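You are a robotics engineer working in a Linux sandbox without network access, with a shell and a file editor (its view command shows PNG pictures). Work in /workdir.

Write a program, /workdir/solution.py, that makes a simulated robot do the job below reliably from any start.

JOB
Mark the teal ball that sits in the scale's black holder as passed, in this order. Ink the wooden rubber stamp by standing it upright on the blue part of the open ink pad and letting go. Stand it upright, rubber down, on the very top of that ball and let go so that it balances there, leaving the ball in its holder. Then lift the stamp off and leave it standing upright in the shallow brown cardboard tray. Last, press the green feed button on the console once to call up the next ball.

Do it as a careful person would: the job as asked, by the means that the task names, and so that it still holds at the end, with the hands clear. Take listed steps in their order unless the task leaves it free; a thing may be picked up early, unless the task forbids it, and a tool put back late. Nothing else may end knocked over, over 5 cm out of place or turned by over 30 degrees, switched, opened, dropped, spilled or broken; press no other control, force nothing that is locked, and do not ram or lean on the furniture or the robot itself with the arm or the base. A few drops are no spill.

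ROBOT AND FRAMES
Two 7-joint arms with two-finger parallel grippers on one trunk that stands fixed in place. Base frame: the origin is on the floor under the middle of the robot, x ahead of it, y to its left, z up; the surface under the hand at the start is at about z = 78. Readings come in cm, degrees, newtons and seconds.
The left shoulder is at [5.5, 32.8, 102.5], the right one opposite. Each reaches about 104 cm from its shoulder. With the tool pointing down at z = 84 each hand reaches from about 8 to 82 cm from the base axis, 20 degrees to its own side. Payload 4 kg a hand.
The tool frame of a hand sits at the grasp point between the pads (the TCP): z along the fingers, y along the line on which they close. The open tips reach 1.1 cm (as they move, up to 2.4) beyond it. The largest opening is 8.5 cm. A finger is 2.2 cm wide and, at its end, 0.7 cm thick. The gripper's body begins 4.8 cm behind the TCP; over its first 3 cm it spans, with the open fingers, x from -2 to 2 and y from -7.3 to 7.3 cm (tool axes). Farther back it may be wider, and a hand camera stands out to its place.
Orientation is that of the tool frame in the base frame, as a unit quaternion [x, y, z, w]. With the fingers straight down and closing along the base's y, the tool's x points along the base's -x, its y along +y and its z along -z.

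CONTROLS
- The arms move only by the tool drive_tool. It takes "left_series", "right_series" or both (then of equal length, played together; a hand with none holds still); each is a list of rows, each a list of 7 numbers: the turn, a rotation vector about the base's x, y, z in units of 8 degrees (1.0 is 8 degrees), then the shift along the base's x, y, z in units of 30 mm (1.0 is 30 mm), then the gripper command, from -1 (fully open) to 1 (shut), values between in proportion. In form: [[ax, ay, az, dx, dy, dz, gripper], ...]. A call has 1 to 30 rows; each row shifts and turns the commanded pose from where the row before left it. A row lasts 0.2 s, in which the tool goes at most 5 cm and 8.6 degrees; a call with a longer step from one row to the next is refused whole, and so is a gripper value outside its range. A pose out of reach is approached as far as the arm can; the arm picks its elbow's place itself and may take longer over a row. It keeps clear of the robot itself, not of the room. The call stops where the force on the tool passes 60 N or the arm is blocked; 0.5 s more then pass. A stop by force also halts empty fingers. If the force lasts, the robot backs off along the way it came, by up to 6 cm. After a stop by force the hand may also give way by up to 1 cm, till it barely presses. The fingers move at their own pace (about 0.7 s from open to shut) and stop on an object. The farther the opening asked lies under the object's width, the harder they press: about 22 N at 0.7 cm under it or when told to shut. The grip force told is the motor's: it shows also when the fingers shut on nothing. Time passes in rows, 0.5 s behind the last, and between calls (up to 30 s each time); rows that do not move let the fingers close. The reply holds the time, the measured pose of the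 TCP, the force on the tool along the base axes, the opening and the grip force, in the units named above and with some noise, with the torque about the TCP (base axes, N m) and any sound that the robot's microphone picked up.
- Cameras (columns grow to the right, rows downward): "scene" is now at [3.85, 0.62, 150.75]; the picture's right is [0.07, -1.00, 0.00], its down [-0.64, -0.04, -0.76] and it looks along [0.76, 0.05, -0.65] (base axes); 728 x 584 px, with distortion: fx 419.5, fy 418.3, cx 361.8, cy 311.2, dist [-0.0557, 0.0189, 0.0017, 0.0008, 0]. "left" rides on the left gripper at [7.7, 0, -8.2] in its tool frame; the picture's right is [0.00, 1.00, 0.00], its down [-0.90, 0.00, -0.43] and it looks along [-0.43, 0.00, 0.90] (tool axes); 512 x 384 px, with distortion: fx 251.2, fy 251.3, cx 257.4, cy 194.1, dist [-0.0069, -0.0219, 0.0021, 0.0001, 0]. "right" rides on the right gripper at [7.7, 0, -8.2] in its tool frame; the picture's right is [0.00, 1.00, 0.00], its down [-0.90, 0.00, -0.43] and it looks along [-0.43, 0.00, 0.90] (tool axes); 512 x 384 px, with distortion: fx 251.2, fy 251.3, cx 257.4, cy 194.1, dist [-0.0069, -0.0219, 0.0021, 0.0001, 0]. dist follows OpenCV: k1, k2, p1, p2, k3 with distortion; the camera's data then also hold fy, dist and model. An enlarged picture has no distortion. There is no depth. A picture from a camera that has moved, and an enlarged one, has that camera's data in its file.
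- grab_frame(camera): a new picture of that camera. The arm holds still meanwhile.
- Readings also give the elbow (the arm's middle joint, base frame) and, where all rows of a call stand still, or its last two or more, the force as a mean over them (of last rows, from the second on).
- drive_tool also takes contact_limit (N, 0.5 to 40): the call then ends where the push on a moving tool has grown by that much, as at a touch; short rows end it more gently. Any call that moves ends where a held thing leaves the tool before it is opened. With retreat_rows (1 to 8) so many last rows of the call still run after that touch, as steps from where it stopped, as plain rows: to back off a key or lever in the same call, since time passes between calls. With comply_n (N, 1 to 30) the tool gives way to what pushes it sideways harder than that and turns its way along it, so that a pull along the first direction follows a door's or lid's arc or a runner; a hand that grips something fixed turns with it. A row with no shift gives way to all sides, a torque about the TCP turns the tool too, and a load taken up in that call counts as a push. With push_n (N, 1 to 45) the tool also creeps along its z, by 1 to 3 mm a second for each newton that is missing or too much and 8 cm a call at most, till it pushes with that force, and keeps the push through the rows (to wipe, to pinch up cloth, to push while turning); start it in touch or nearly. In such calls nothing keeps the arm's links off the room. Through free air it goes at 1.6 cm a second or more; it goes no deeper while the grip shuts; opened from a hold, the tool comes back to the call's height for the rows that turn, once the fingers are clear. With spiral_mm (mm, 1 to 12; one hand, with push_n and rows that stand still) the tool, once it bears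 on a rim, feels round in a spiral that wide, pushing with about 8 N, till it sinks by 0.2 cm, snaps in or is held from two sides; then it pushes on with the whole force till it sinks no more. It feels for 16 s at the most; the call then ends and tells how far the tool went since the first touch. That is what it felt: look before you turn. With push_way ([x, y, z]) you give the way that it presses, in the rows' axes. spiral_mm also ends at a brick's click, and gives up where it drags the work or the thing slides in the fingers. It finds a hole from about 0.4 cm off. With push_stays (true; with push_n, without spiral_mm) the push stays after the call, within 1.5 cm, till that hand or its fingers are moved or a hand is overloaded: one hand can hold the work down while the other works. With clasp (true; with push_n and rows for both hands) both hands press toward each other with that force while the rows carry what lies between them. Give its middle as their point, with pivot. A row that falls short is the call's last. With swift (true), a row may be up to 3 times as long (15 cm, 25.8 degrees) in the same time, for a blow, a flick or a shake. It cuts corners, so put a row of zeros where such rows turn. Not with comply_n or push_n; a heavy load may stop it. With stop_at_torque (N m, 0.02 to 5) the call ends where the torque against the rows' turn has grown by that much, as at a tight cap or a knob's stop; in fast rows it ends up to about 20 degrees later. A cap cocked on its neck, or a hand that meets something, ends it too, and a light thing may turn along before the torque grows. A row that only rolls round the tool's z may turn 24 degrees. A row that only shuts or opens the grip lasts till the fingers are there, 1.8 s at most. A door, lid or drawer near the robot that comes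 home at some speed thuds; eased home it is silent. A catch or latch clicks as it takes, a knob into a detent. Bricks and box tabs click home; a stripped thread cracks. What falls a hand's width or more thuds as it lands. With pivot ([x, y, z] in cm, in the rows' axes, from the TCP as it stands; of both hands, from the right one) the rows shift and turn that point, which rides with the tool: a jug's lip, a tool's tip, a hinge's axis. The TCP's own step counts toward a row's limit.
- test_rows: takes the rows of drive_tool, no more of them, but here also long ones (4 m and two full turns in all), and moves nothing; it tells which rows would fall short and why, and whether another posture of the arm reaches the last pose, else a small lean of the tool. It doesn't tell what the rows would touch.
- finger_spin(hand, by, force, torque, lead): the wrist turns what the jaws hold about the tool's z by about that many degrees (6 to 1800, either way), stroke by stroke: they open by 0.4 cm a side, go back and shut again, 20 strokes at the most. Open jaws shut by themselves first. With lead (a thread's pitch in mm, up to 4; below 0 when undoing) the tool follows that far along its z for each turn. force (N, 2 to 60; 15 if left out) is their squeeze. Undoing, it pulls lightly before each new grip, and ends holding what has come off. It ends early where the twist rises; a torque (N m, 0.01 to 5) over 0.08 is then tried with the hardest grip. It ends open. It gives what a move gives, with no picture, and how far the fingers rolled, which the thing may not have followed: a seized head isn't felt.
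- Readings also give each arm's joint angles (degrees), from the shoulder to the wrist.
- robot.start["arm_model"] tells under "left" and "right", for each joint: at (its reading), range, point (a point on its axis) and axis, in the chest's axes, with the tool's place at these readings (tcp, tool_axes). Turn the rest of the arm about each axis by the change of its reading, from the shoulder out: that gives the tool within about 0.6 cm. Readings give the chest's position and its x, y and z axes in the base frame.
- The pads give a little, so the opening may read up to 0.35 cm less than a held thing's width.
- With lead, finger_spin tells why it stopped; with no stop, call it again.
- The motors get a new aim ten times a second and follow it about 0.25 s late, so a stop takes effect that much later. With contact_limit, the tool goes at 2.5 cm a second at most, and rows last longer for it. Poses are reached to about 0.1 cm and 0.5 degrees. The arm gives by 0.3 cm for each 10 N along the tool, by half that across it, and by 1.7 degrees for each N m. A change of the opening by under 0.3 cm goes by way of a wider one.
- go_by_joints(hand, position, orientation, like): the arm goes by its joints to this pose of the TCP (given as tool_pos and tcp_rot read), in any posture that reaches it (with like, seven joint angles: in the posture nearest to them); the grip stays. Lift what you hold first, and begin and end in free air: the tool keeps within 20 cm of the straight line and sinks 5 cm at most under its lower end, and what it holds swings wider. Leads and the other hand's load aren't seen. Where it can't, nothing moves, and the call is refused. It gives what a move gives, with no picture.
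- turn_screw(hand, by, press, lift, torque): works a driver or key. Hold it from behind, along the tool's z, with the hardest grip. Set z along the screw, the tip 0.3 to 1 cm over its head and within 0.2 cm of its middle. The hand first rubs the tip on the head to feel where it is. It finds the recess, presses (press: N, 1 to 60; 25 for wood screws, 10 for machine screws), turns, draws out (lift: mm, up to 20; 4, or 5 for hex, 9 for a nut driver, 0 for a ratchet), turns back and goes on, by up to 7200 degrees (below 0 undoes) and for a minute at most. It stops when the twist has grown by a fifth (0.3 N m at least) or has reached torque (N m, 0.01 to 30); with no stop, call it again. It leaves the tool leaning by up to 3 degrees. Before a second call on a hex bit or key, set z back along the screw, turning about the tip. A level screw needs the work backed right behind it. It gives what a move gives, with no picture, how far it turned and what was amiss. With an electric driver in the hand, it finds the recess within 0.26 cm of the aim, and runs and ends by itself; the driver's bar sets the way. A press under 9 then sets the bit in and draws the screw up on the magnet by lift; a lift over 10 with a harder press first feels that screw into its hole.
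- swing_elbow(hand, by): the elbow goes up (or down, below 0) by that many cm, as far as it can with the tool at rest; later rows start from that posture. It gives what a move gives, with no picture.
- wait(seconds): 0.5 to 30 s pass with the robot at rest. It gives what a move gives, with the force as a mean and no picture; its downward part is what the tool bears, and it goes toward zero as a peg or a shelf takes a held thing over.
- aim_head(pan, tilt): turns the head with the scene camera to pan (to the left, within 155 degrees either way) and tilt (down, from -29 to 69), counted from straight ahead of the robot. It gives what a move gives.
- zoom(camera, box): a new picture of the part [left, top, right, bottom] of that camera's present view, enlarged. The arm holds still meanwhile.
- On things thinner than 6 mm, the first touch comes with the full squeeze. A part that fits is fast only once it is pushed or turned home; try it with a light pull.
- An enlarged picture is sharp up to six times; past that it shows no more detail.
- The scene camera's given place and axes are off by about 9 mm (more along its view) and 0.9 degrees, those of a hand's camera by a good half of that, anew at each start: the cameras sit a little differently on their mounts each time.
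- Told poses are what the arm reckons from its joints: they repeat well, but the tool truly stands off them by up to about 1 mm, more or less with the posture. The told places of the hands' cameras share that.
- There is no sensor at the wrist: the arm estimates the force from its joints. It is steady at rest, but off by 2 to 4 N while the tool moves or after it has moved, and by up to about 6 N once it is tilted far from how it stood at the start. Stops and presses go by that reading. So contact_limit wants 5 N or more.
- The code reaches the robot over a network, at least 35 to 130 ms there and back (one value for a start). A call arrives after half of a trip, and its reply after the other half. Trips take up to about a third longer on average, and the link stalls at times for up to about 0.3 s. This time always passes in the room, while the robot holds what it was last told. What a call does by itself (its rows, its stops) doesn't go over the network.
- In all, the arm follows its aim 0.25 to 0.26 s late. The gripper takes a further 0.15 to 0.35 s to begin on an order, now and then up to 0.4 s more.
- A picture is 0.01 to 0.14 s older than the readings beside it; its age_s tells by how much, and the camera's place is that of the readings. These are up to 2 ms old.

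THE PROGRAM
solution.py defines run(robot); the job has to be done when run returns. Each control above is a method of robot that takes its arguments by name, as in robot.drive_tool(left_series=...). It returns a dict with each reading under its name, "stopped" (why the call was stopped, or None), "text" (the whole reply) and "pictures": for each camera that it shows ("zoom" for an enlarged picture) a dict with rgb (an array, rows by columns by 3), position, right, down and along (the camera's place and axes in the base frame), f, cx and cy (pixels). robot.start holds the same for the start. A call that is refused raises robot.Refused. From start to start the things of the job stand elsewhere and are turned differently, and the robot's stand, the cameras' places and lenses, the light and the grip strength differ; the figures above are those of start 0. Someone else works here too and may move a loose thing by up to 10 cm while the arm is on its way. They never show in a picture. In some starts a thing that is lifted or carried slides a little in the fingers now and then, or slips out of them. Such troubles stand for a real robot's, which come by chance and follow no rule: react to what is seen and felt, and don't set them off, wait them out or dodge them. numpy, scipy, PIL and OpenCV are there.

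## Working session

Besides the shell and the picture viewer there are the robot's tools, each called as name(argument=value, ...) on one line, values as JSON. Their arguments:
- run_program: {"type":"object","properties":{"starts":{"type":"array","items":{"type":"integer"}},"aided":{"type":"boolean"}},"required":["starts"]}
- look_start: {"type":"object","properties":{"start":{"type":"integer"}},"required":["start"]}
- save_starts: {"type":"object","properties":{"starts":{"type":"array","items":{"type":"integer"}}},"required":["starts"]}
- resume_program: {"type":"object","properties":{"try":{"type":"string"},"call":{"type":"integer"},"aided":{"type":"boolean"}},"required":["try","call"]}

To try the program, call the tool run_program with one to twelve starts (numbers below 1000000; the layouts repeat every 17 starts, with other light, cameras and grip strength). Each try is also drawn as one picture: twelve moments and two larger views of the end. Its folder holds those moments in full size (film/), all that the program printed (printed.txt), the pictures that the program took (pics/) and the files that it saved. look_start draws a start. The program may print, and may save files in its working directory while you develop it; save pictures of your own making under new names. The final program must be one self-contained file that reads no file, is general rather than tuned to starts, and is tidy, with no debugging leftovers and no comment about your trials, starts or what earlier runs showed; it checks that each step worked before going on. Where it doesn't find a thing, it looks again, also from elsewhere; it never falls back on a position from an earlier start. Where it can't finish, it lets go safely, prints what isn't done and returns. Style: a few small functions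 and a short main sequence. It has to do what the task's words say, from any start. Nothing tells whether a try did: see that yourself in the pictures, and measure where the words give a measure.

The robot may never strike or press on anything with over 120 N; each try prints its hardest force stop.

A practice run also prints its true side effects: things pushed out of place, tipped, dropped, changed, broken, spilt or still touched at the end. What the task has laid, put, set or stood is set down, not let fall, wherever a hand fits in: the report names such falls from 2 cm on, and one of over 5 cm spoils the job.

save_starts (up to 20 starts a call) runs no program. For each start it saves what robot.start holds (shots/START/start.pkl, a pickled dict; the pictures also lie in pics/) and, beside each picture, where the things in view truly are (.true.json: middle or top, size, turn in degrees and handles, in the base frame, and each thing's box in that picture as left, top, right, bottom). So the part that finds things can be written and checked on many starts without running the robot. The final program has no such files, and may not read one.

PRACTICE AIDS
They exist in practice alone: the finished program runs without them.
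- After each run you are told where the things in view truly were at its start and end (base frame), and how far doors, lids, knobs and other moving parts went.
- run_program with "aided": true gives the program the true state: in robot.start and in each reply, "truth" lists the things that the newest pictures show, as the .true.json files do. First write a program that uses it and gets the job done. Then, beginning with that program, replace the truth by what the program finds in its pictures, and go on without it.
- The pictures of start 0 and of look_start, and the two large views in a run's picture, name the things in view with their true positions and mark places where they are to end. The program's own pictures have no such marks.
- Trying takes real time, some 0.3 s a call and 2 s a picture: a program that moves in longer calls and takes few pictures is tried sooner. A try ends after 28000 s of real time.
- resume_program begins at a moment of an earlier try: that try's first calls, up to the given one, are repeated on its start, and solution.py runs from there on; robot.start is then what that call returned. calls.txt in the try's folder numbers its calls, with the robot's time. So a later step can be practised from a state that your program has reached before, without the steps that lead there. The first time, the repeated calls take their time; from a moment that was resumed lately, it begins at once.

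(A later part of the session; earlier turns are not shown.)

```bash
cd /workdir; cat dev/part3.py
```

```text
# ------------------------------------------------------------------ the robot

class Cell:
    """The robot's right hand and cameras, and what they have learnt about the work cell."""

    def __init__(self, robot):
        self.robot, self.reading = robot, robot.start
        self.planner = Planner(robot.start)
        self.places = self.planner.places
        pictures = robot.start["pictures"]
        self.casts = {name: np.median(chroma(data["rgb"]), axis=(0, 1))
                      for name, data in pictures.items()}
        self.mount = inv(self.tool) @ camera_pose(pictures["right"])
        self.correction = np.eye(4)     # the hand camera's true pose in its told one
        self.sightings = []             # told camera poses, each with the ball as seen from it
        self.opening = OPEN
        self.held = None                # the stamp's pose in the tool frame
        self.way_out = None             # where to draw back to before going elsewhere
        self.failed_grips = []

    @property
    def tool(self):
        axes = Rotation.from_quat(self.reading["right_tcp_rot"]).as_matrix()
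        return pose(self.reading["right_tool_pos"], axes)

    @property
    def joints(self):
        return np.array(self.reading["right_joint angles"])

    @property
    def ball(self):
        return self.planner.ball

    def call(self, control, **arguments):
        """Use a control of the robot, and notice if the stamp has left the fingers."""
        try:
            reply = getattr(self.robot, control)(**arguments)
        except self.robot.Refused as refusal:
            raise Trouble(f"{control} was refused: {refusal}") from None
        self.reading = {**self.reading, "heard": "", **reply}
        if self.held is not None and self.reading["right_width"] < 0.8:
            self.held = None
            raise Trouble("the stamp slipped out of the fingers")
        return self.reading

    def drive(self, *targets, step=2.5, **options):
        """Move the tool in straight lines through some poses, until something stops it."""
        rows = []
        for here, there in zip((self.tool, *targets), targets):
            shift = there[:3, 3] - here[:3, 3]
            swing = Rotation.from_matrix(there[:3, :3] @ here[:3, :3].T).as_rotvec(degrees=True)
            count = int(max(norm(shift) / step, norm(swing) / 4)) + 1
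            row = np.r_[swing / 8 / count, shift / 3 / count, 1 - 2 * self.opening / WIDEST]
            rows += [row.tolist()] * count
        for first in range(0, len(rows), 30):
            if self.call("drive_tool", right_series=rows[first:first + 30], **options)["stopped"]:
                break

    def feel_to(self, target):
        """Move the tool gently along a straight line that should be free."""
        self.drive(target, step=1.0, contact_limit=15)
        if norm(self.tool[:3, 3] - target[:3, 3]) > 0.8:
            raise Trouble("the hand was stopped on its way")

    def grip(self, opening):
        self.opening, self.held = opening, None
        self.call("drive_tool", right_series=[[0] * 6 + [1 - 2 * opening / WIDEST]] * 2)

    def draw_back(self):
        if self.way_out is not None:
            target, self.way_out = self.way_out, None
            self.drive(target)

    def travel(self, ways):
        """Go to the beginning of the best of these ways, and give its number."""
        postures, costs = self.planner.judge(ways)
        best = np.unravel_index((costs + effort(postures, self.joints)).argmin(), costs.shape)
        if costs[best] == np.inf:
            raise Trouble("the arm cannot get there")
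        self.go_to(postures[best])
        return best[0]

    def go_to(self, posture):
        """Go to a posture along a clear route."""
        self.draw_back()
        load = None
        if self.held is not None:
            load, self.places[STAMP.name] = apply(self.held, UP), None
        for waypoint in self.planner.route(self.joints, posture, load):
            self.swing(waypoint)

    def swing(self, goal):
        """Go to a posture by the joints, in steps short enough to follow the planned line."""
        start = self.joints
        count = int(np.ceil((abs(goal - start).max() - 0.5) / 45))
        for joints in np.linspace(start, goal, count + 1)[1:]:
            *_, position, axes = self.planner.forward(joints)
            reply = self.call("go_by_joints", hand="right", position=position.tolist(),
                              orientation=Rotation.from_matrix(axes).as_quat().tolist(),
                              like=joints.tolist())
            if reply["stopped"]:
                raise Trouble("the arm was stopped on its way")

    def window(self, point, radius):
        """The part of the hand camera's view that takes in a radius round a point."""
        lens = self.robot.start["pictures"]["right"]
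        size = np.array(lens["rgb"].shape[1::-1])
        x, y, z = apply(inv(self.tool @ self.mount), point)
        half = size / 2 * np.clip(2 * lens["f"] * radius / z / size[1], 0.25, 0.98)
        middle = (lens["cx"], lens["cy"]) + lens["f"] * np.array([x, y]) / z
        middle = np.clip(middle, half + 1, size - half - 1)
        return np.r_[middle - half, middle + half].round().astype(int).tolist()

    def look(self, point=None, radius=0, past_stamp=True):
        """A picture from the hand, enlarged round a point if one is given."""
        if point is None:
            data = self.call("grab_frame", camera="right")["pictures"]["right"]
        else:
            reply = self.call("zoom", camera="right", box=self.window(point, radius))
            data = reply["pictures"]["zoom"]
        picture = Picture(data, self.casts["right"], self.correction)
        picture.hidden |= picture.draw(finger_parts(self.reading["right_width"]), self.tool)
        if past_stamp and self.held is not None:
            picture.hidden |= grown(picture.draw(STAMP.parts, self.tool @ self.held), 8)
        return picture

    def look_from_head(self):
        reply = self.call("grab_frame", camera="scene")
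        return Picture(reply["pictures"]["scene"], self.casts["scene"])

    def hover_over(self, point):
        """Take the hand's camera to a place, not always the same, with a good view of a point."""
        headings = self.planner.bearing(point) + self.planner.random.uniform(-90, 90, 12)
        self.travel([[viewpoint(point, pointing(heading, pitch), 40)]
                     for heading in headings for pitch in (45, 55, 65)])

    def find(self, name, detector, radius):
        """Search the bench with both cameras until an enlarged view from above shows the thing."""
        for point, view in product((None, *SEARCH_POINTS), (self.look, self.look_from_head)):
            if point is not None and view == self.look:
                self.hover_over(self.ball + point)
            hint = detector(view())
            if hint is not None:
                with suppress(Trouble):
                    self.hover_over(hint[:3, 3])
                    if self.note(name, detector(self.look(hint[:3, 3], radius))) is not None:
                        return self.places[name]
        raise Trouble(f"the {name} is not to be seen")

    def note(self, name, place):
        """Remember where the hand's camera has just seen a thing, or that it has not."""
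        if name == STAMP.name and place is not None:
            place = self.planner.grounded(place, (self.tool @ self.mount)[:3, 3])
        self.places[name] = place
        return place

    def place_of(self, thing):
        """Where a thing was last seen; if that is not known, it is searched for."""
        if self.places.get(thing.name) is None:
            self.find(thing.name, lambda view: detect(view, thing, self.ball), 2 * thing.size + 2)
        return self.places[thing.name]

    def follow(self, thing):
        """Look whether a thing is still about where it was; gives its pose or None."""
        before = self.places[thing.name]
        picture = self.look(apply(before, 4 * UP), 6) if thing is STAMP else self.look()
        body = picture.draw(thing.parts[:1], before)
        if thing is STAMP or (body & ~picture.hidden).sum() > 0.2 * body.sum():
            self.note(thing.name, track(picture, thing, before))
        return self.places[thing.name]

    def sight_ball(self, reach):
        """Measure the ball, and refine its place and the camera's from all such sightings."""
        picture = self.look(self.ball, BALL_RADIUS + reach + 1)
        found = measure_ball(picture, self.ball, reach)
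        if found is None:
            return False
        told = picture.pose @ inv(self.correction)
        self.sightings.append((told, apply(inv(picture.pose), found)))

        def misfit(x):
            seen = [apply(told @ nudge(x[:6]), ball * (1 + x[6])) for told, ball in self.sightings]
            return np.r_[np.ravel(seen - x[7:]) / 0.06, x[:6] / 0.4, x[6] / 0.003]

        x = least_squares(misfit, np.r_[np.zeros(7), found]).x
        self.correction, self.planner.ball = nudge(x[:6]), x[7:]
        return True

    def check_hold(self):
        """Measure how the stamp sits in the fingers now, as it may have slid or swung."""
        stamp, axes = self.tool @ self.held, self.tool[:3, :3]
        picture = self.look(apply(stamp, 4 * UP), 5.5, past_stamp=False)
        knob = pose(middle_of(STAMP, stamp), axes)
        for swings, least in (([0], 0.8), (range(-90, 91, 6), 0.6)):
            guesses = [knob @ pose(rotation=turn("y", s)) @ inv(knob) @ stamp for s in swings]
            found = seek(picture, HELD_STAMP, guesses, grid(2, axes[:, [0, 2, 1]]), axes, 0.2, least)
            if found is not None:
                self.held = inv(self.tool) @ found
                break


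# ------------------------------------------------------------ handling the stamp

def crowding(cell, tool, opening):
    """A cost for a grip that leaves the fingertips no room, or that has failed before."""
    tips = box((-1.1, 1.1), (-opening / 2 - 0.7, opening / 2 + 0.7), (0.5, 2.1))
    lack = 0.3 - cell.planner.distances(apply(tool, tips))[:, 1:].min()
    return 2000 * max(lack, 0) + 500 * sum(norm(tool - bad) < 0.7 for bad in cell.failed_grips)


def choose_grip(cell, spots, way):
    """A grip on the stamp, with its posture; if possible one that can stand it on a spot."""
    stamp = cell.place_of(STAMP)
    grips = grips_on(stamp)
    starts, costs = cell.planner.judge([way_in(tool) + way_off(tool) for tool, _ in grips])
    costs += effort(starts, cell.joints) / 3
    if costs.min() == np.inf:
        cell.places[STAMP.name] = None
        raise Trouble("the stamp lies where the hand cannot take it")
    aims = [(spots, way, 0), (cell.planner.free_spots(), way_in, 400)]
    for i in np.flatnonzero(costs.min(axis=1) < np.inf):
        grip, carrying = inv(stamp) @ grips[i][0], 800
        for targets, approach, detour in aims:
            ends, setting = cell.planner.judge([approach(target @ grip) for target in targets])
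            setting = (setting + effort(starts[i, :, None, None], ends)).min(axis=(1, 2))
            carrying = np.minimum(carrying, setting + detour)
        costs[i] += carrying + crowding(cell, *grips[i])
    best = np.unravel_index(costs.argmin(), costs.shape)
    return *grips[best[0]], starts[best]


def close_in(cell, tool, opening):
    """Bring the open fingers round the stamp while watching it; says whether it stayed put."""
    grip = inv(cell.places[STAMP.name]) @ tool
    for distance in (4, 0):
        stamp = cell.follow(STAMP)
        if stamp is None or norm((stamp @ grip - tool)[:3, 3]) > 2.5:
            return False
        target = pose((stamp @ grip)[:3, 3], tool[:3, :3])
        cell.way_out, cell.opening = entry(target), OPEN if distance else opening
        cell.feel_to(entry(target, distance))
    return True


def pick_up(cell, spots, way=way_in):
    """Take the stamp from wherever it stands or lies, to stand it on one of the spots."""
    for _ in range(4):
        tool, opening, posture = choose_grip(cell, spots, way)
        cell.go_to(posture)
        cell.failed_grips.append(tool)
        if close_in(cell, tool, opening):
            break
        cell.draw_back()
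    else:
        raise Trouble("the stamp does not stay in its place")
    cell.grip(SHUT)
    if not 1.1 < cell.reading["right_width"] < 3.5:
        raise Trouble("the fingers did not close on the stamp's handle")
    cell.held = inv(cell.tool) @ cell.places[STAMP.name]
    cell.failed_grips, cell.way_out = [], None
    cell.drive(*way_off(cell.tool))
    cell.check_hold()


def hold_over(cell, spot):
    """Bring the stamp to just above a spot, and make sure that it hangs upright."""
    cell.way_out, cell.places[STAMP.name] = cell.tool, spot
    cell.drive(shifted(spot @ inv(cell.held), 2 * UP))
    cell.check_hold()
    if tilt(cell.tool @ cell.held) > 12:
        raise Trouble("the stamp has swung in the fingers")


def set_down(cell, spot):
    """Lower the stamp on to a spot until it touches, let go and draw back."""
    target = spot @ inv(cell.held)
    cell.drive(shifted(target, 0.7 * UP), step=0.4, contact_limit=10)
    for _ in range(2):
        cell.drive(shifted(target, -6 * UP), step=0.1, contact_limit=5)
        if cell.tool[2, 3] < target[2, 3] + 0.4:
            break
    cell.places[STAMP.name] = cell.tool @ cell.held
    cell.way_out = entry(cell.tool)
    cell.grip(OPEN)
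    cell.draw_back()
    cell.call("wait", seconds=1.5)


def standing_stamp(cell, where):
    stamp = cell.follow(STAMP)
    if stamp is None or tilt(stamp) > 8:
        raise Trouble(f"the stamp is not standing {where}")
    return stamp


def stand_on(cell, thing, angles, reach):
    """Stand the stamp on the pad or in the tray, wherever that is by then, and check it."""
    pick_up(cell, spots_on(cell.place_of(thing), angles))
    for _ in range(4):
        base = cell.place_of(thing)
        angle = angles[cell.travel([way_in(s @ inv(cell.held)) for s in spots_on(base, angles)])]
        found = cell.follow(thing)
        if found is not None and norm((found - base)[:3, 3]) < 2:
            break
    else:
        raise Trouble(f"the {thing.name} does not stay in its place")
    hold_over(cell, *spots_on(found, [angle]))
    set_down(cell, *spots_on(found, [angle]))
    stamp = standing_stamp(cell, f"on the {thing.name}")
    cell.follow(thing)
    foot = apply(inv(cell.place_of(thing)) @ stamp, STAMP.parts[-1])
    if (abs(foot[:, :2]) > reach).any():
        raise Trouble(f"the stamp is not wholly on the {thing.name}")


def free_hand(cell):
    """Put a stamp that is still held on a free part of the bench, and open the hand."""
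    if cell.held is None:
        cell.grip(max(cell.opening, min(cell.reading["right_width"] + 2, OPEN)))
        cell.draw_back()
        cell.grip(OPEN)
        return
    spots = cell.planner.free_spots()
    if cell.planner.judge([way_in(s @ inv(cell.held)) for s in spots])[1].min() == np.inf:
        spots = lying_spots(spots[0][:3, 3], cell.held)
    set_down(cell, spots[cell.travel([way_in(s @ inv(cell.held)) for s in spots])])


# ------------------------------------------------------------------ the steps

def get_ready(cell):
    """Find the ball, park the left arm and bring the right one inside the guard."""
    for pan in (None, -25, 25, 0):
        if pan is not None:
            cell.call("aim_head", pan=pan, tilt=35)
        cell.planner.ball = detect_ball(cell.look_from_head())
        if cell.ball is not None:
            break
    else:
        raise Trouble("the teal ball is not to be seen")
    shift = (PARKED - np.array(cell.reading["left_tool_pos"])) / 3 / 15
    cell.call("drive_tool", left_series=[[0, 0, 0, *shift.tolist(), -1]] * 15)
    cell.grip(OPEN)
    post = cell.ball + STATION[0].mean(axis=0)
    if cell.tool[1, 3] < post[1]:
        cell.drive(shifted(cell.tool, (post[0] - 19 - cell.tool[0, 3], 0, 0)))


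def calibrate(cell):
    """View the ball from several sides, which fixes both its place and the camera's."""
    for heading, pitch, roll, distance in BALL_VIEWS:
        bearing = cell.planner.bearing(cell.ball) + heading
        cell.travel([[viewpoint(cell.ball, pointing(bearing + h, p, roll), distance)]
                     for h in (0, -8, 8) for p in (pitch, 0.7 * pitch + 6)])
        if not cell.sightings:
            found = detect_ball(cell.look())
            cell.planner.ball = cell.ball if found is None else found
        cell.sight_ball(1.5)
    if len(cell.sightings) < 3:
        raise Trouble("the ball's outline could not be measured")


def ink_stamp(cell):
    cell.place_of(TRAY)
    stand_on(cell, PAD, (0, 12, -12, 180, 192, 168), PAD_REACH)


def mark_ball(cell):
    spots = spots_on(pose(cell.ball + BALL_RADIUS * UP))
    pick_up(cell, spots, way_over_ball)
    spot = spots[cell.travel([way_over_ball(s @ inv(cell.held)) for s in spots])]
    if not cell.sight_ball(1.0):
        raise Trouble("the ball is not where it was")
    spot[:3, 3] = cell.ball + BALL_RADIUS * UP
    hold_over(cell, spot)
    set_down(cell, spot)
    if norm((standing_stamp(cell, "on the ball") - spot)[:3, 3]) > 0.8:
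        raise Trouble("the stamp is not on the very top of the ball")


def stow_stamp(cell):
    stand_on(cell, TRAY, range(0, 360, 15), TRAY_REACH)


def press_feed(cell):
    button = cell.find("feed button", detect_button, 12)[:3, 3]
    bearing = cell.planner.bearing(button)
    tools = [pose(button, pointing(bearing + heading, pitch)) @ pose((1.1, 0, -FINGER_REACH))
             for heading in range(-60, 1, 10) for pitch in (45, 55)]
    tool = tools[cell.travel([way_in(tool) for tool in tools])]
    before = cell.look()
    found = detect_button(before)
    if found is not None:
        tool = shifted(tool, found[:3, 3] - button)
    cell.way_out = cell.tool
    cell.grip(SHUT)
    cell.feel_to(shifted(tool, UP))
    cell.drive(shifted(tool, -UP), step=0.08, contact_limit=14)
    clicked = "click" in cell.reading["heard"]
    cell.drive(shifted(tool, 2 * UP))
    cell.draw_back()
    cell.grip(OPEN)
    lit, now = before.masks["green"], cell.look().masks["green"]
    if not clicked and (now & ~grown(lit, 3)).sum() < 0.05 * lit.sum():
        raise Trouble("the feeder did not answer the button")


def run(robot):
    cell = Cell(robot)
    steps = [get_ready, calibrate, ink_stamp, mark_ball, stow_stamp, press_feed]
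    done = failures = 0
    while done < len(steps) and failures < MOST_FAILURES:
        try:
            steps[done](cell)
            done += 1
        except Trouble as trouble:
            print(f"{steps[done].__name__}: {trouble}")
            failures += 1
            if steps[done] is mark_ball:
                done -= 1
            for _ in range(3):
                with suppress(Trouble):
                    free_hand(cell)
                    break
    for step in steps[max(done, 2):]:
        print("Not done:", step.__name__.replace("_", " "))
```

```bash
cd /workdir; cat dev/debug.py dev/build.sh dev/lg.sh dev/ed.py dev/kin.py dev/util.py; cat dev/falls.py; cat dev/lab1.py | head -80
```

```text
# ---- DEBUG HOOKS (dev build only)
np.set_printoptions(precision=2, suppress=True, linewidth=220)
import time as _time
_call, _seek, _like, _sight, _run = Cell.call, seek, likeness, Cell.sight_ball, run
_S = {"n": 0, "truth": {}, "scores": [], "cell": None}
def _dcall(self, control, **a):
    _S["n"] += 1; _S["cell"] = self
    try:
        return _call(self, control, **a)
    finally:
        r = self.reading; _S["tool"] = self.tool; _S["cast"] = self.casts["right"]
        for t in reversed(r.get("truth") or []): _S["truth"][t["name"]] = t
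        if control not in ("grab_frame", "zoom"):
            g = self.planner.gaps(self.joints) if self.ball is not None else np.zeros(1)
            ex = ("like", int(abs(self.joints - a["like"]).max())) if "like" in a else (a.get("contact_limit", ""),)
            print(_S["n"], control[:5], r["time"], self.tool[:3, 3], self.joints.round().astype(int), "gap %.1f@%d" % (g.min(), g.argmin()), "F", r["right_wrist_force"], "w", r["right_width"], *ex, r["stopped"] or "", r.get("heard", ""))
Cell.call = _dcall
def _err(name, f):
    key = {"stamp": "rubber stamp", "ink pad": "ink pad", "tray": "box lid"}[name]
    t = _S["truth"].get(key)
    if f is None or t is None: return ""
    if name == "stamp": return "err %s yaw %.0f/%s tilt %s" % (apply(f, 3.7 * UP) - t["centre"], yaw(f), t.get("yaw"), t.get("tilt"))
    return "err %s yaw %.0f/%s" % (f[:2, 3] - t["top"][:2], yaw(f), t.get("yaw"))
def likeness(picture, thing, frame, edges, in_view):
    s = _like(picture, thing, frame, edges, in_view); _S["scores"].append((s, frame)); return s
def seek(picture, thing, guesses, shifts, axes=np.eye(3), in_view=0.2, least=0.55):
    _S["scores"] = []; t0 = _time.process_time()
    f = _seek(picture, thing, guesses, shifts, axes, in_view, least)
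    s, l = max(_S["scores"], key=lambda a: a[0], default=(0, None))
    kind = "held" if thing is HELD_STAMP else "detect" if in_view == 1 else "track"
    print("   ", _S["n"], kind, thing.name, "OK" if f is not None else "LOST", "%.2f" % s, "" if l is None else "at %s d %s tilt %.1f" % (l[:3, 3], (l - guesses[len(guesses) // 2])[:3, 3] if kind != "detect" else "", tilt(l)), _err(thing.name, l), "cpu %.1f" % (_time.process_time() - t0))
    import pickle, zlib
    c = _S["cell"]
    open("trk_%03d_%s.pkz" % (_S["n"], kind), "wb").write(zlib.compress(pickle.dumps(dict(rgb=picture.rgb, lens=picture.lens, pose=picture.pose, hidden=picture.hidden, masks=picture.masks, cast=_S.get("cast"), guesses=guesses, shifts=shifts, axes=axes, in_view=in_view, least=least, kind=kind, thing=thing.name, truth=dict(_S["truth"]), tool=_S.get("tool"), found=f, ball=c.ball)), 1))
    im = picture.rgb[:, :, ::-1].copy(); im[picture.hidden] //= 2
    if l is not None:
        for q in picture.project(apply(l, outline(picture, thing, l)[0])):
            cv2.circle(im, tuple(np.clip(np.round(q), -999, 9999).astype(int).tolist()), 1, (0, 255, 0) if f is not None else (0, 0, 255), -1)
    cv2.putText(im, "%s %s %.2f" % (kind, thing.name, s), (5, 36), 0, 0.5, (0, 255, 255))
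    cv2.imwrite("dbg_%03d.jpg" % _S["n"], im)
    return f
def _dsight(self, reach):
    ok = _sight(self, reach); t = _S["truth"].get("soccer ball")
    c = self.correction
    print("   ", _S["n"], "ball", ok, self.ball, "" if t is None else self.ball - t["centre"], "corr", c[:3, 3], Rotation.from_matrix(c[:3, :3]).as_rotvec(degrees=True),
          "res", np.array([norm(apply(a @ c, b) - self.ball) for a, b in self.sightings]))
    return ok
Cell.sight_ball = _dsight
_button = detect_button
def detect_button(picture):
    f = _button(picture); t = _S["truth"].get("feed button")
    print("   ", _S["n"], "button", None if f is None else f[:3, 3], "" if f is None or t is None else f[:3, 3] - t["handles"][0])
    return f
_choose = choose_grip
def choose_grip(cell, spots, way):
    t0 = _time.process_time(); tool, opening, posture = _choose(cell, spots, way); z = tool[:3, 2]
    print("   ", _S["n"], "grip heading %.0f pitch %.0f" % (np.degrees(np.arctan2(z[1], z[0])), -np.degrees(np.arcsin(z[2]))), "x_z %.2f" % tool[2, 0], "in stamp", (inv(cell.places["stamp"]) @ tool)[:3, 3], opening, "cpu %.1f" % (_time.process_time() - t0))
    return tool, opening, posture
def _named(f):
    def g(cell, *a, **k):
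        print("  >>", _S["n"], f.__name__); return f(cell, *a, **k)
    g.__name__ = f.__name__
    return g
for _n in "get_ready calibrate ink_stamp mark_ball stow_stamp press_feed free_hand pick_up hold_over set_down".split():
    globals()[_n] = _named(globals()[_n])
def run(robot):
    import io, sys
    t = _time.process_time(); out = sys.stdout; sys.stdout = buf = io.StringIO()
    try:
        _run(robot)
    finally:
        sys.stdout = out; open("log.txt", "w").write(buf.getvalue())
        print("\n".join(l[:150] for l in buf.getvalue().splitlines() if l and not l[0].isdigit() and l[0] != " "))
        print("cpu %.0f" % (_time.process_time() - t))
cd /workdir/dev
cat part1.py part2.py part3.py > core.py
if [ "$1" = final ]; then cp core.py ../solution.py; else cat core.py debug.py > ../solution.py; fi
python3 -c "import ast;ast.parse(open('../solution.py').read())" && wc -l ../solution.py
# usage: lg.sh run from to
awk -v a=$2 -v b=$3 '{n=($1==">>")?$2:$1; if (n+0==n) cur=n+0; if (cur>=a && cur<=b) print}' runs/$1/log.txt | sed -e 's/  */ /g; s/\[ /[/g; s/stopped in row.*/STOP/' | cut -c1-${4:-150}
def sub(fn,a,b):
    fn='/workdir/dev/'+fn;s=open(fn).read();assert s.count(a)==1,(fn,a,s.count(a));open(fn,'w').write(s.replace(a,b))
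def between(fn,a,b,new):
    fn='/workdir/dev/'+fn;s=open(fn).read();assert s.count(a)==1,(a,s.count(a));i=s.index(a);j=s.index(b,i+1) if b else len(s);open(fn,'w').write(s[:i]+new+s[j:])
from common import *
from scipy.spatial.transform import Rotation as Rot
from scipy.optimize import least_squares
class Arm:
    def __init__(s,start,hand):
        m=start['arm_model'][hand];o=np.array(start['chest position'])
        s.at=np.array(m['at']);s.P=np.array(m['point'])+o;s.A=np.array(m['axis']);s.A/=np.linalg.norm(s.A,axis=1)[:,None]
        s.tcp=np.array(m['tcp'])+o;s.R=Rot.from_matrix(np.array(m['tool_axes']).T).as_matrix();s.rng=np.array(m['range'])
    def fk(s,q):
        R=np.eye(3);t=np.zeros(3);pts=[]
        Rs=Rot.from_rotvec(s.A*np.radians(np.array(q)-s.at)[:,None]).as_matrix()
        for p,r in zip(s.P,Rs):
            pts.append(R@p+t);t=t+R@(p-r@p);R=R@r
        return R@s.tcp+t,R@s.R,np.array(pts)
    def ik(s,p,R,q0,w=0.01):
        q0=np.clip(q0,s.rng[:,0]+1,s.rng[:,1]-1)
        def res(q):
            P,RR,pts=s.fk(q)
            return np.r_[P-p,30*Rot.from_matrix(RR@R.T).as_rotvec(),w*(q-q0)]
        r=least_squares(res,q0,bounds=s.rng.T)
        return r.x,np.linalg.norm(r.fun[:6])
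def ori(h,p,roll=0):
    h,p=np.radians([h,p])
    z=np.array([np.cos(p)*np.cos(h),np.cos(p)*np.sin(h),-np.sin(p)])
    y=np.array([np.sin(h),-np.cos(h),0]);return np.c_[np.cross(y,z),y,z]@Rot.from_euler('z',roll,degrees=True).as_matrix()
def spheres(arm,q):
    P,R,pts=arm.fk(q);S=[]
    for a,b,r in((pts[1],pts[3],5.2),(pts[3],pts[5],4.8),(pts[5],pts[6],4.6),(pts[6],P-7*R[:,2],4.2)):
        for t in np.linspace(0,1,9):S.append([*(a+t*(b-a)),r])
    S.append([*pts[3],7.5]);S.append([*pts[5],6.5])
    for l,r in(([7.7,0,-9],3),([0,5.3,-6],2.2),([0,-5.3,-6],2.2),([0,4.6,0],1.5),([0,-4.6,0],1.5),([5.5,3,-16],2.5),([5.5,-3,-16],2.5)):S.append([*(P+R@l),r])
    return np.array(S)
def clear(arm,q,ball):
    S=spheres(arm,q);c,r=S[:,:3],S[:,3]
    px,py=ball[0]-35.5,ball[1]-15
    dpost=np.hypot(np.maximum(abs(c[:,0]-px)-2,0),np.maximum(abs(c[:,1]-py)-2,0))-r
    dpane=np.hypot(np.maximum(px-c[:,0],0),c[:,1]-py)-r
    dball=np.linalg.norm(c-ball,axis=1)-11-r
    dmast=np.hypot(c[:,0]+2,c[:,1])-3-r
    dhead=np.linalg.norm(c-[0,0,150],axis=1)-8-r
    return np.array([min(dpost.min(),dpane.min()),dball.min(),dmast.min(),dhead.min()])
def truth(s):
    T={}
    for t in json.load(open(f'/workdir/shots/{s}/pics/000_scene.true.json'))['things']:T.setdefault(t['name'],t)
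    return T
def start(s):return pickle.load(open(f'/workdir/shots/{s}/start.pkl','rb'))
if __name__=='__main__':
    print(ori(180,90))
    for s in (0,1,6,11,15,3):
        d=start(s);a=Arm(d,'right');T=truth(s);ball=np.array(T['soccer ball']['centre'])
        q=np.array(d['right_joint angles']);print(s,'start',q,clear(a,q,ball))
        q=np.array([-50,20,0,110,60,50,-60.])
        def az(p):return np.degrees(np.arctan2(p[1]+33,p[0]-6))
        st=np.array(T['rubber stamp']['centre'])+[0,0,2.3];pad=np.array(T['ink pad']['top'])+[0,0,6];tray=np.array(T['box lid']['top'])+[0,0,6];bt=np.array(T['feed button']['handles'][0])
        for n,p,h,pi in(('stamp',st,-40,60),('pad',pad,-40,60),('pad',pad,50,60),('pad',pad,-100,60),('pad25',pad,az(pad)-40,25),('ball',ball+[0,0,19],az(ball)-30,25),('tray',tray,az(tray)-30,25),('button',bt,az(bt)-10,50)):
            w=p-31*ori(h,pi)[:,2]
            best=None
            for j5 in(-90,90):
                q0=np.array([-az(w),25,0,110,j5,50,-j5/1.5]);q,e=a.ik(p,ori(h,pi),q0)
                print('   ',n,round(h),q.round(0),'%.2f'%e,clear(a,q,ball).round(0),a.fk(q)[2][3].round(0))
import sys,json,glob,pickle,zlib,cv2,numpy as np
sys.path.insert(0,'/workdir/dev')
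import core as C
np.set_printoptions(precision=2,suppress=True,linewidth=200)
def data(f):
    d=json.load(open(f[:-4]+'.json'));d['rgb']=cv2.imread(f)[:,:,::-1].copy();return d
def cast(run,cam):
    return np.median(C.chroma(data(f'{run}/pics/000_{cam}.png')['rgb']),axis=(0,1))
def pic(f):
    run=f.rsplit('/',2)[0]
    return C.Picture(data(f),cast(run,'scene' if 'scene' in f else 'right'))
def truth(s):
    T={}
    for t in json.load(open(f'/workdir/shots/{s%17}/pics/000_scene.true.json'))['things']:T.setdefault(t['name'],t)
    return T
def topdown(p,ball,z=78,xr=(-50,15),yr=(-22,78),k=10):
    X,Y=np.meshgrid(np.arange(xr[1],xr[0],-1/k),np.arange(yr[1],yr[0],-1/k),indexing='ij')
    uv=p.project(np.dstack([X+ball[0],Y+ball[1],0*X+z])).astype(np.float32)
    im=cv2.remap(p.rgb[:,:,::-1],uv[...,0],uv[...,1],cv2.INTER_LINEAR)
    for x in range(xr[0],xr[1]+1):
        if x%10==0: r=int((xr[1]-x)*k);im[min(r,len(im)-1),::4]=(0,255,255);cv2.putText(im,str(x),(0,r-2),0,.45,(0,255,255))
    for y in range(yr[0],yr[1]+1):
        if y%10==0: c=int((yr[1]-y)*k);im[::4,min(c,im.shape[1]-1)]=(0,255,255);cv2.putText(im,str(y),(c+2,12),0,.45,(0,255,255))
    return im
def trk(f): return pickle.loads(zlib.decompress(open(f,'rb').read()))
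def trkpic(d):
    L=d['lens'];P=d['pose']
    p=C.Picture(dict(rgb=d['rgb'],f=L[0,0],fy=L[1,1],cx=L[0,2],cy=L[1,2],position=P[:3,3],right=P[:3,0],down=P[:3,1],along=P[:3,2]),d['cast'])
    p.hidden|=d['hidden'];return p
THING={'stamp':C.STAMP,'ink pad':C.PAD,'tray':C.TRAY};KEY={'stamp':'rubber stamp','ink pad':'ink pad','tray':'box lid'}
def err(name,f,T):
    t=T.get(KEY[name])
    if f is None or t is None:return np.full(5,np.nan)
    if name=='stamp':return np.r_[C.apply(f,3.7*C.UP)-t['centre'],(C.yaw(f)-t['yaw']+90)%180-90,C.tilt(f)-t['tilt']]
    m=360 if name=='ink pad' else 90
    return np.r_[f[:2,3]-t['top'][:2],0,(C.yaw(f)-t['yaw']+m/2)%m-m/2,0]
def show(p,thing,f,crop=True):
    im=p.rgb[:,:,::-1].copy();im[p.hidden]//=2
    if f is not None:
        pts,n=C.outline(p,thing,f);px=p.project(C.apply(f,pts))
        for q,m in zip(px,n):cv2.circle(im,tuple(np.round(q).astype(int)),1,(0,255,0),-1)
    return im
import re,glob,sys,numpy as np
from util import *
for f in sorted(sum([glob.glob(f'/workdir/runs/{a}/log.txt') for a in sys.argv[1:]],[])):
    run=f[:-8];L=[]
    for l in open(f):
        m=re.match(r'(\d+) (\w+) ([\d.]+) \[([^\]]+)\].* w ([\d.]+)',l)
        if m:L.append((int(m[1]),np.array(m[4].split(),float)))
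        if 'slipped' in l:
            n=L[-1][0];g=[x for x in sorted(glob.glob(run+'/trk_*')) if int(x.split('_')[-2])>n]
            for x in g[:8]:
                d=trk(x)
                if d['found'] is not None and d['thing']=='stamp':break
            t=d['truth']['rubber stamp'];b=np.r_[d['ball'][:2],78]
            print(run[14:],n,'from',(L[-2][1]-b).round(),'to',(L[-1][1]-b).round(),'-> lands',(t['centre']-b).round(1),'tilt',t['tilt'])


# ---- LAB: grip security
def _offset(cell):
    cell.look(cell.tool[:3, 3], 6)
    t = _S["truth"]["rubber stamp"]
    return np.array(t["centre"]) - cell.tool[:3, 3], t["tilt"], t["yaw"]
_grips = grips_on
def grips_on(stamp):
    if tilt(stamp) < 45 and _S.get("force"):
        h, p = _S["force"]
        return [(stamp @ pose(h * UP, pointing(heading, p)), OPEN) for heading in range(0, 360, 15)]
    return _grips(stamp)
def lab(cell):
    cell.place_of(TRAY); cell.place_of(PAD)
    moves = 0
    while moves < 70:
        try:
            _S["force"] = LAB_GRIP
            spots = cell.planner.free_spots()
            lying = tilt(cell.place_of(STAMP)) > 45
            pick_up(cell, spots)
            if lying:
                free_hand(cell); continue
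            spot = spots[cell.travel([way_in(s @ inv(cell.held)) for s in spots])]
            home = shifted(spot @ inv(cell.held), 4.5 * UP)
            cell.drive(home); ref = _offset(cell)
            while moves < 70:
                moves += 1
                cell.drive(shifted(home, (0, 10 * (-1) ** moves, 0)))
                now = _offset(cell)
                if norm(now[0] - ref[0]) > 0.25 or abs(now[1] - ref[1]) > 3:
                    print("move", moves, "slide", now[0] - ref[0], "tilt", ref[1], now[1], "yaw", ref[2], now[2], "w", cell.reading["right_width"])
                    cell.check_hold(); break
            free_hand(cell)
        except Trouble as t:
            print("move", moves, t); moves += 1
            if "seen" in str(t): return
            with suppress(Trouble): free_hand(cell)
def _run(robot):
    cell = Cell(robot); get_ready(cell); calibrate(cell); lab(cell)
```

View /workdir/start0/pics/000_scene.png

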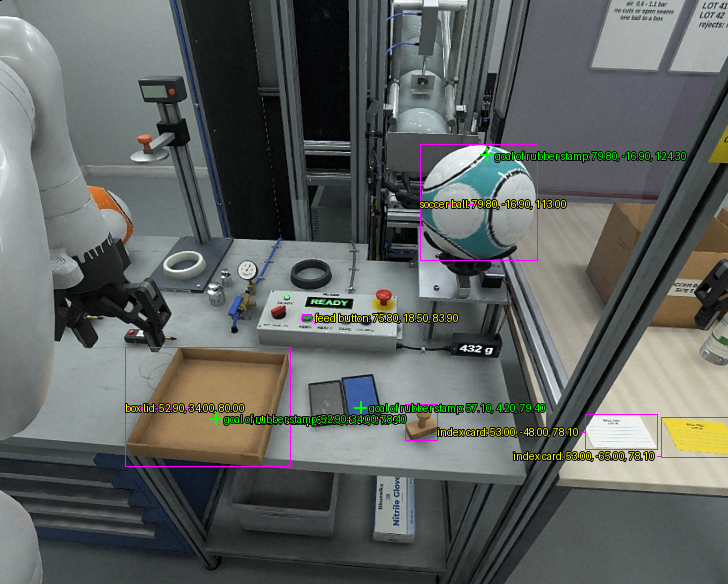

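```bash
cd /workdir; ls runs/010_start0 | head -20; sh dev/lg.sh 010_start0 30 140 140 | head -150
```

```text
calls.txt
dbg_022.jpg
dbg_023.jpg
dbg_025.jpg
dbg_026.jpg
dbg_027.jpg
dbg_029.jpg
dbg_030.jpg
dbg_031.jpg
dbg_033.jpg
dbg_035.jpg
dbg_037.jpg
dbg_041.jpg
dbg_043.jpg
dbg_045.jpg
dbg_051.jpg
dbg_052.jpg
dbg_055.jpg
dbg_057.jpg
dbg_061.jpg
 30 detect stamp LOST 0.47 at [50.18 -8.35 78.38] d tilt 2.4 err [-0.12 0.07 0.38] yaw 113/115.0 tilt 0 cpu 2.9
 31 detect stamp OK 0.89 at [53.34 -7.9 77.99] d tilt 0.7 err [2.91 0.36 -0.01] yaw 112/115.0 tilt 0 cpu 4.1
32 go_by 58.9 [43.79 -5.03 106.74] [28 17 -31 91 -145 -71 95] gap 13.1@2 F [-0.2, 0.9, 1.9] w 5.43 like 0 
 33 detect stamp OK 0.91 at [50.37 -8.33 77.81] d tilt 0.3 err [-0.05 -0.02 -0.19] yaw 115/115.0 tilt 0 cpu 0.5
 33 grip heading -65 pitch 60 x_z 0.50 in stamp [-0. -0. 5.7] 5.4 cpu 8.0
34 go_by 62.8 [49.2 -5.95 93.16] [46 40 -3 78 -150 -77 55] gap 12.6@2 F [-0.5, -0.4, 4.0] w 5.43 like 3 
 35 track stamp OK 0.94 at [50.33 -8.25 77.92] d [-0.04 0.09 0.11] tilt 0.2 err [-0.07 0.04 -0.08] yaw 115/115.0 tilt 0 cpu 0.1
36 drive 66.0 [49.86 -7.36 87.46] [45 44 -4 83 -148 -70 51] gap 9.3@13 F [0.2, 1.1, 4.0] w 5.43 15 
 37 track stamp OK 0.91 at [50.35 -8.27 77.96] d [0.02 -0.03 0.04] tilt 0.3 err [-0.06 0.02 -0.04] yaw 115/115.0 tilt 0 cpu 0.1
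38 drive 68.4 [50.36 -8.34 83.61] [45 47 -2 85 -147 -64 50] gap 5.7@0 F [-1.0, -0.1, 2.4] w 5.43 15 
39 drive 70.1 [50.37 -8.27 83.63] [45 47 -2 85 -147 -64 50] gap 5.7@0 F [-1.4, 0.0, 2.5] w 2.92 
40 drive 71.3 [50.38 -8.28 88.68] [44 43 -4 83 -147 -70 53] gap 10.7@0 F [0.2, -1.5, 1.2] w 2.92 
 41 held stamp OK 0.91 at [50.34 -8.25 83.15] d [-0.02 0.03 0.14] tilt 0.6 err [-0.07 0.01 0.05] yaw 115/115.0 tilt 0 cpu 0.1
42 go_by 74.5 [54.48 4.16 94.52] [30 37 -30 89 -124 -52 95] gap 9.4@5 F [-0.5, 0.3, 1.7] w 2.92 like 0 
 43 track ink pad OK 0.94 at [57.04 4.14 79.33] d [-0.08 0.04 0.01] tilt 0.1 err [-0.06 -0.06] yaw 12/13.0 cpu 0.1
 >> 43 hold_over
44 drive 76.2 [57.02 4.14 86.8 ] [31 44 -26 90 -116 -45 88] gap 7.6@13 F [-0.5, 0.4, 2.5] w 2.92 
 45 held stamp OK 0.93 at [57.1 4.1 81.04] d [0.1 0.02 -0.23] tilt 1.3 err [-0.08 -0.12 -0.16] yaw 180/-180.0 tilt 0 cpu 0.1
 >> 45 set_down
46 drive 77.8 [57.08 4.23 85.73] [30 46 -27 89 -117 -45 90] gap 6.5@13 F [-0.5, 0.3, 0.5] w 2.92 10 
47 drive 80.9 [57.11 4.32 85.05] [30 46 -26 89 -116 -44 89] gap 5.8@13 F [-0.3, 0.6, 1.1] w 2.92 5 STOP
48 drive 82.5 [57.11 4.32 85.05] [30 46 -26 89 -116 -44 88] gap 5.8@13 F [0.4, 0.1, 0.4] w 5.43 
49 drive 84.1 [54.63 4.25 94.72] [28 38 -33 87 -125 -54 97] gap 8.4@5 F [-0.7, 0.2, 1.6] w 5.43 
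50 wait 86.3 [54.61 4.3 94.69] [28 38 -33 87 -125 -54 97] gap 8.4@5 F [-1.2, 0.4, 2.4] w 5.43 
 51 track stamp OK 0.95 at [57.06 4.25 79.31] d [0.01 -0.02 0.02] tilt 0.1 err [-0.04 -0.06 -0.09] yaw -179/-179.0 tilt 0 cpu 0.1
 52 track ink pad OK 0.84 at [57.2 4.05 79.39] d [0.16 -0.09 0.06] tilt 0.0 err [0.1 -0.15] yaw 14/13.0 cpu 0.1
 >> 52 mark_ball
 >> 52 pick_up
 52 grip heading -29 pitch 27 x_z 0.89 in stamp [-0. -0. 5.7] 5.4 cpu 0.3
53 go_by 89.6 [54.15 4.19 90.92] [47 45 -18 82 -119 -66 74] gap 11.1@13 F [-0.2, -0.8, 4.0] w 5.43 like 1 
54 go_by 91.7 [52.45 6.79 93.55] [66 53 -2 77 -114 -78 51] gap 10.5@1 F [0.5, -0.4, 4.8] w 5.43 like 1 
 55 track stamp OK 0.93 at [57.26 4.09 79.03] d [0.2 -0.15 -0.28] tilt 0.9 err [0.17 -0.15 -0.37] yaw 179/-179.0 tilt 0 cpu 0.1
56 drive 95.0 [55.54 5.08 88.09] [64 58 0 78 -111 -73 46] gap 8.1@13 F [-0.7, 0.2, 3.8] w 5.43 15 
 57 track stamp OK 0.95 at [57.17 4.18 79.17] d [-0.08 0.08 0.14] tilt 0.4 err [0.1 -0.13 -0.23] yaw -180/-179.0 tilt 0 cpu 0.1
58 drive 97.5 [57.17 4.21 84.87] [62 61 0 78 -109 -70 44] gap 5.0@13 F [0.5, -0.1, 4.1] w 5.43 15 
59 drive 99.6 [57.16 4.22 84.9 ] [62 61 0 78 -109 -70 44] gap 5.0@13 F [0.9, 0.2, 3.8] w 2.92 
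60 drive 100.9 [57.22 4.17 89.9 ] [61 56 -1 78 -110 -72 49] gap 10.0@13 F [-0.1, 0.8, 3.7] w 2.92 
 61 held stamp OK 0.93 at [57.12 4.18 84.04] d [-0.1 0.05 -0.13] tilt 1.8 err [0.03 -0.17 -0.36] yaw -180/-179.0 tilt 0 cpu 0.1
62 go_by 103.0 [58.14 -1.3 105.03] [56 38 -2 80 -115 -75 69] gap 8.2@2 F [-1.7, 1.0, 4.7] w 2.92 like 1 
63 go_by 104.8 [59.21 -6.48 118.73] [50 23 -3 78 -118 -73 89] gap 7.9@2 F [-0.1, 0.1, 3.4] w 2.92 like 2 
64 go_by 106.7 [60.33 -11.82 133.85] [42 11 -5 73 -120 -67 109] gap 11.9@2 F [-0.9, -0.7, 3.9] w 2.92 like 4 
 65 ball True [79.79 -16.82 113.01] [-0.01 0.08 0.01] corr [-0.12 0.08 0.28] [0.02 0.25 0.05] res [0.05 0.01 0.04 0.04 0.02 0.04]
 >> 65 hold_over
66 drive 109.4 [79.71 -16.77 131.83] [25 30 -3 48 -132 -55 128] gap 2.7@9 F [-0.8, -0.1, 3.6] w 2.92 
 67 held stamp OK 0.93 at [79.79 -16.8 126.16] d [0.01 -0. 0.19] tilt 0.6 err [0.06 -0.11 -0.24] yaw -165/-164.0 tilt 2 cpu 0.1
 >> 67 set_down
68 drive 111.2 [79.77 -16.75 130.43] [25 30 -3 50 -131 -54 126] gap 2.3@9 F [0.5, 0.6, 1.7] w 2.92 10 
69 drive 114.8 [79.66 -16.75 129.41] [26 30 -1 53 -130 -52 124] gap 2.4@9 F [0.1, 0.1, 3.3] w 2.92 5 STOP
70 drive 116.2 [79.77 -16.75 129.37] [26 30 -2 52 -131 -53 125] gap 2.3@9 F [-0.2, -0.3, 2.7] w 5.49 
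71 drive 118.7 [74.54 -15.39 137.73] [28 27 -5 43 -132 -64 132] gap 9.3@9 F [-1.5, -0.4, 4.1] w 5.49 
72 wait 120.9 [74.53 -15.4 137.78] [28 27 -5 43 -132 -64 132] gap 9.4@9 F [-0.6, 0.3, 3.8] w 5.49 
 73 track stamp OK 0.92 at [79.95 -16.93 123.48] d [0.23 -0.11 -0.26] tilt 1.2 err [0.22 -0.06 -0.52] yaw -167/-165.0 tilt 1 cpu 0.1
 >> 73 stow_stamp
 >> 73 pick_up
 73 grip heading -17 pitch 26 x_z 0.90 in stamp [0. 0. 5.7] 5.4 cpu 0.0
74 go_by 122.3 [74.86 -15.33 137.61] [30 30 -4 38 -131 -69 132] gap 9.0@9 F [-0.9, -0.8, 3.8] w 5.49 like 4 
 75 track stamp OK 0.91 at [79.93 -16.99 123.47] d [-0.02 -0.05 -0.01] tilt 1.4 err [0.2 -0.1 -0.54] yaw -167/-165.0 tilt 1 cpu 0.1
76 drive 126.3 [77.9 -16.15 132.7 ] [27 31 -4 45 -129 -61 127] gap 4.0@9 F [-0.8, 0.3, 4.2] w 5.49 15 
 77 track stamp OK 0.93 at [79.81 -16.92 123.68] d [-0.12 0.07 0.21] tilt 1.0 err [0.08 -0.06 -0.32] yaw -166/-165.0 tilt 1 cpu 0.1
78 drive 128.9 [79.76 -16.86 129.21] [26 32 -4 50 -128 -56 123] gap 2.3@9 F [-1.1, -0.8, 3.9] w 5.49 15 
79 drive 130.4 [79.71 -16.87 129.34] [26 32 -4 50 -128 -56 123] gap 2.3@9 F [-1.3, -1.2, 3.6] w 2.92 
80 drive 133.4 [60.63 -10.9 133.35] [43 14 -5 69 -119 -71 109] gap 11.2@2 F [0.2, 0.7, 2.4] w 2.92 
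 81 held stamp OK 0.96 at [60.67 -10.96 127.93] d [-0.1 -0.02 0.25] tilt 0.8 err [0.03 -0.03 -0.07] yaw -166/-165.0 tilt 1 cpu 0.1
82 go_by 135.7 [56.27 1.1 119.02] [48 21 -17 90 -100 -68 89] gap 8.7@2 F [0.0, 0.7, 2.3] w 2.92 like 0 
83 go_by 137.8 [53.02 16.05 106.92] [48 34 -26 99 -75 -58 70] gap 9.8@2 F [-0.9, 1.7, 3.8] w 2.92 like 1 
84 go_by 140.2 [49.03 30.44 92.29] [46 51 -27 95 -43 -40 47] gap 10.8@14 F [-0.8, 1.2, 0.9] w 2.92 like 2 
 85 track tray OK 0.98 at [52.76 34.01 78.38] d [-0.03 -0.01 -0. ] tilt 0.0 err [-0.14 0.01] yaw -0/-90.0 cpu 0.1
 >> 85 hold_over
86 drive 141.9 [52.68 34.01 85.8 ] [47 62 -25 84 -40 -39 47] gap 5.9@14 F [-2.3, 4.1, 0.5] w 2.92 
 87 held stamp OK 0.91 at [52.67 33.94 80.25] d [0. -0.06 -0.14] tilt 2.0 err [-0.01 -0.17 -0.15] yaw -105/-105.0 tilt 1 cpu 0.1
 >> 87 set_down
88 drive 143.7 [52.92 34.31 84.69] [48 62 -24 81 -44 -37 51] gap 5.4@14 F [-2.2, 1.6, 1.6] w 2.92 10 
89 drive 147.2 [52.9 34.31 83.86] [48 63 -24 81 -43 -37 50] gap 4.7@14 F [-0.3, 1.5, 2.2] w 2.92 5 STOP
90 drive 148.7 [52.9 34.31 83.85] [48 63 -24 81 -43 -37 50] gap 4.6@14 F [-0.1, 1.8, 1.8] w 5.49 
91 drive 150.3 [49.2 30.76 92.41] [48 50 -25 92 -50 -37 52] gap 11.2@14 F [-2.4, -0.3, 0.9] w 5.49 
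92 wait 152.5 [49.16 30.8 92.45] [48 50 -25 92 -50 -37 52] gap 11.1@14 F [-2.5, -0.6, 0.7] w 5.49 
 93 track stamp OK 0.79 at [53.28 34.59 77.08] d [0.51 0.53 -1.24] tilt 3.1 err [0.39 0.41 -1.33] yaw -106/-105.0 tilt 0 cpu 0.1
 94 track tray OK 0.98 at [52.76 34.03 78.38] d [0. 0.01 0. ] tilt 0.0 err [-0.14 0.03] yaw -0/-90.0 cpu 0.1
 >> 94 press_feed
 95 button None 
 96 button [79.42 18.98 84.3 ] [3.62 0.48 0. ]
97 go_by 156.2 [57.9 10.99 104.19] [32 30 -28 97 -89 -37 79] gap 12.3@5 F [0.3, 1.6, 0.3] w 5.49 like 2 
 98 button [75.61 18.44 84.3 ] [-0.19 -0.06 -0. ]
99 go_by 158.9 [71.06 17.07 95.95] [32 55 -32 59 -110 -46 113] gap 8.4@5 F [0.2, 1.3, 1.5] w 5.43 like 1 
 100 button None 
101 drive 161.1 [71.05 17.07 96.01] [32 55 -32 59 -110 -46 113] gap 8.4@5 F [-0.3, 1.4, 1.8] w 0.0 
102 drive 165.4 [74.77 18.2 87.78] [33 65 -30 52 -106 -41 112] gap 3.7@10 F [-1.4, 1.8, 2.1] w 0.0 15 
103 drive 171.2 [74.79 18.22 86.31] [33 66 -29 53 -105 -40 110] gap 2.0@10 F [-1.1, -0.8, 8.3] w 0.0 14 click, thud
104 drive 172.8 [74.7 18.18 88.36] [32 65 -31 52 -107 -42 113] gap 4.2@10 F [-0.7, 1.1, 3.3] w 0.0 
105 drive 174.3 [71.11 17.03 95.86] [32 55 -31 59 -110 -45 113] gap 8.5@5 F [0.6, 0.8, 3.1] w 0.0 
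106 drive 176.9 [71.09 17.06 95.85] [32 55 -31 59 -110 -45 112] gap 8.5@5 F [-0.4, -0.4, 3.6] w 5.43 
```

```bash
cd /workdir; python3 dev/falls.py '011*' '012*' '008*' '009*' 2>&1 | head -50
```

```text
Traceback (most recent call last):
  File "/workdir/dev/falls.py", line 9, in <module>
    n=L[-1][0];g=[x for x in sorted(glob.glob(run+'/trk_*')) if int(x.split('_')[-2])>n]
                                                                ~~~^^^^^^^^^^^^^^^^^^
ValueError: invalid literal for int() with base 10: 'start1/trk'
```

```bash
cd /workdir; python3 dev/falls.py '011*' '012*' 2>&1 | head -50; ls runs/011_start3 | grep -v -e dbg -e trk; cat runs/011_start3/printed.txt; tail -5 runs/011_start3/calls.txt | cut -c1-300
```

```text
011_start1 67 from [-25.  22.   7.] to [-26.  22.  12.] -> lands [-25.6  22.1   5.1] tilt 0
011_start1 120 from [-19.   5.  56.] to [-22.  14.  42.] -> lands [-52.1 -11.6 -76.5] tilt 89
011_start15 62 from [-18.   9.  12.] to [-18.   9.  27.] -> lands [-17.3  -4.5   1.5] tilt 89
011_start6 43 from [-24.  19.  17.] to [-24.  18.   9.] -> lands [-18.   21.1   2.4] tilt 100
012_start1 98 from [-18.   0.   5.] to [-18.   0.  10.] -> lands [-18.    0.4   3.7] tilt 0
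012_start1 137 from [-19.  -1.  10.] to [-24.   6.  12.] -> lands [-27.8  12.5   2.5] tilt 102
012_start1 158 from [-26.   4.  12.] to [-25.   4.  12.] -> lands [-25.9  11.8   1.7] tilt 85
012_start1 187 from [-24.   5.  16.] to [-22.   3.  11.] -> lands [-10.2   6.2   1.5] tilt 89
012_start15 75 from [-27.  24.  10.] to [-27.  34.  10.] -> lands [-22.1  28.6   1.5] tilt 89
012_start15 128 from [-27.  34.  10.] to [-27.  17.  10.] -> lands [-19.4  25.9   1.5] tilt 89
012_start15 145 from [-20.  26.   8.] to [-20.  26.   8.] -> lands [-22.6  25.9   1.5] tilt 89
012_start15 298 from [-27.  34.  10.] to [-27.  20.  10.] -> lands [-25.1  21.9   2.3] tilt 107
012_start15 397 from [-27.  14.  10.] to [-27.  34.  10.] -> lands [-27.2  32.7   1.5] tilt 89
012_start15 435 from [-28.  24.   5.] to [-28.  24.  10.] -> lands [-27.4  24.2   3.7] tilt 0
012_start15 550 from [-27.  23.  10.] to [-27.  23.  10.] -> lands [-28.5  22.2   3.7] tilt 0
012_start3 94 from [-27.   0.  10.] to [-27.   2.  10.] -> lands [-26.9  -0.1   3.7] tilt 0
012_start3 121 from [-27.   8.  10.] to [-27.  -7.  10.] -> lands [-21.9  -0.6   1.5] tilt 89
012_start3 273 from [-27.  10.  10.] to [-27.  -7.   9.] -> lands [-23.9  -3.7   1.5] tilt 89
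012_start6 140 from [-21.   0.   9.] to [-21.  10.  10.] -> lands [-19.7  -3.2   1.5] tilt 89
calls.txt
film
film.png
log.txt
pics
printed.txt
solution.py
press_feed: the feed button is not to be seen
press_feed: the feed button is not to be seen
press_feed: the feed button is not to be seen
press_feed: the feed button is not to be seen
press_feed: the feed button is not to be seen
press_feed: the feed button is not to be seen
press_feed: the feed button is not to be seen
cpu 15
284 316.0 s drive_tool
285 316.9 s drive_tool
286 318.4 s drive_tool
287 320.2 s drive_tool
288 320.3 s grab_frame
```

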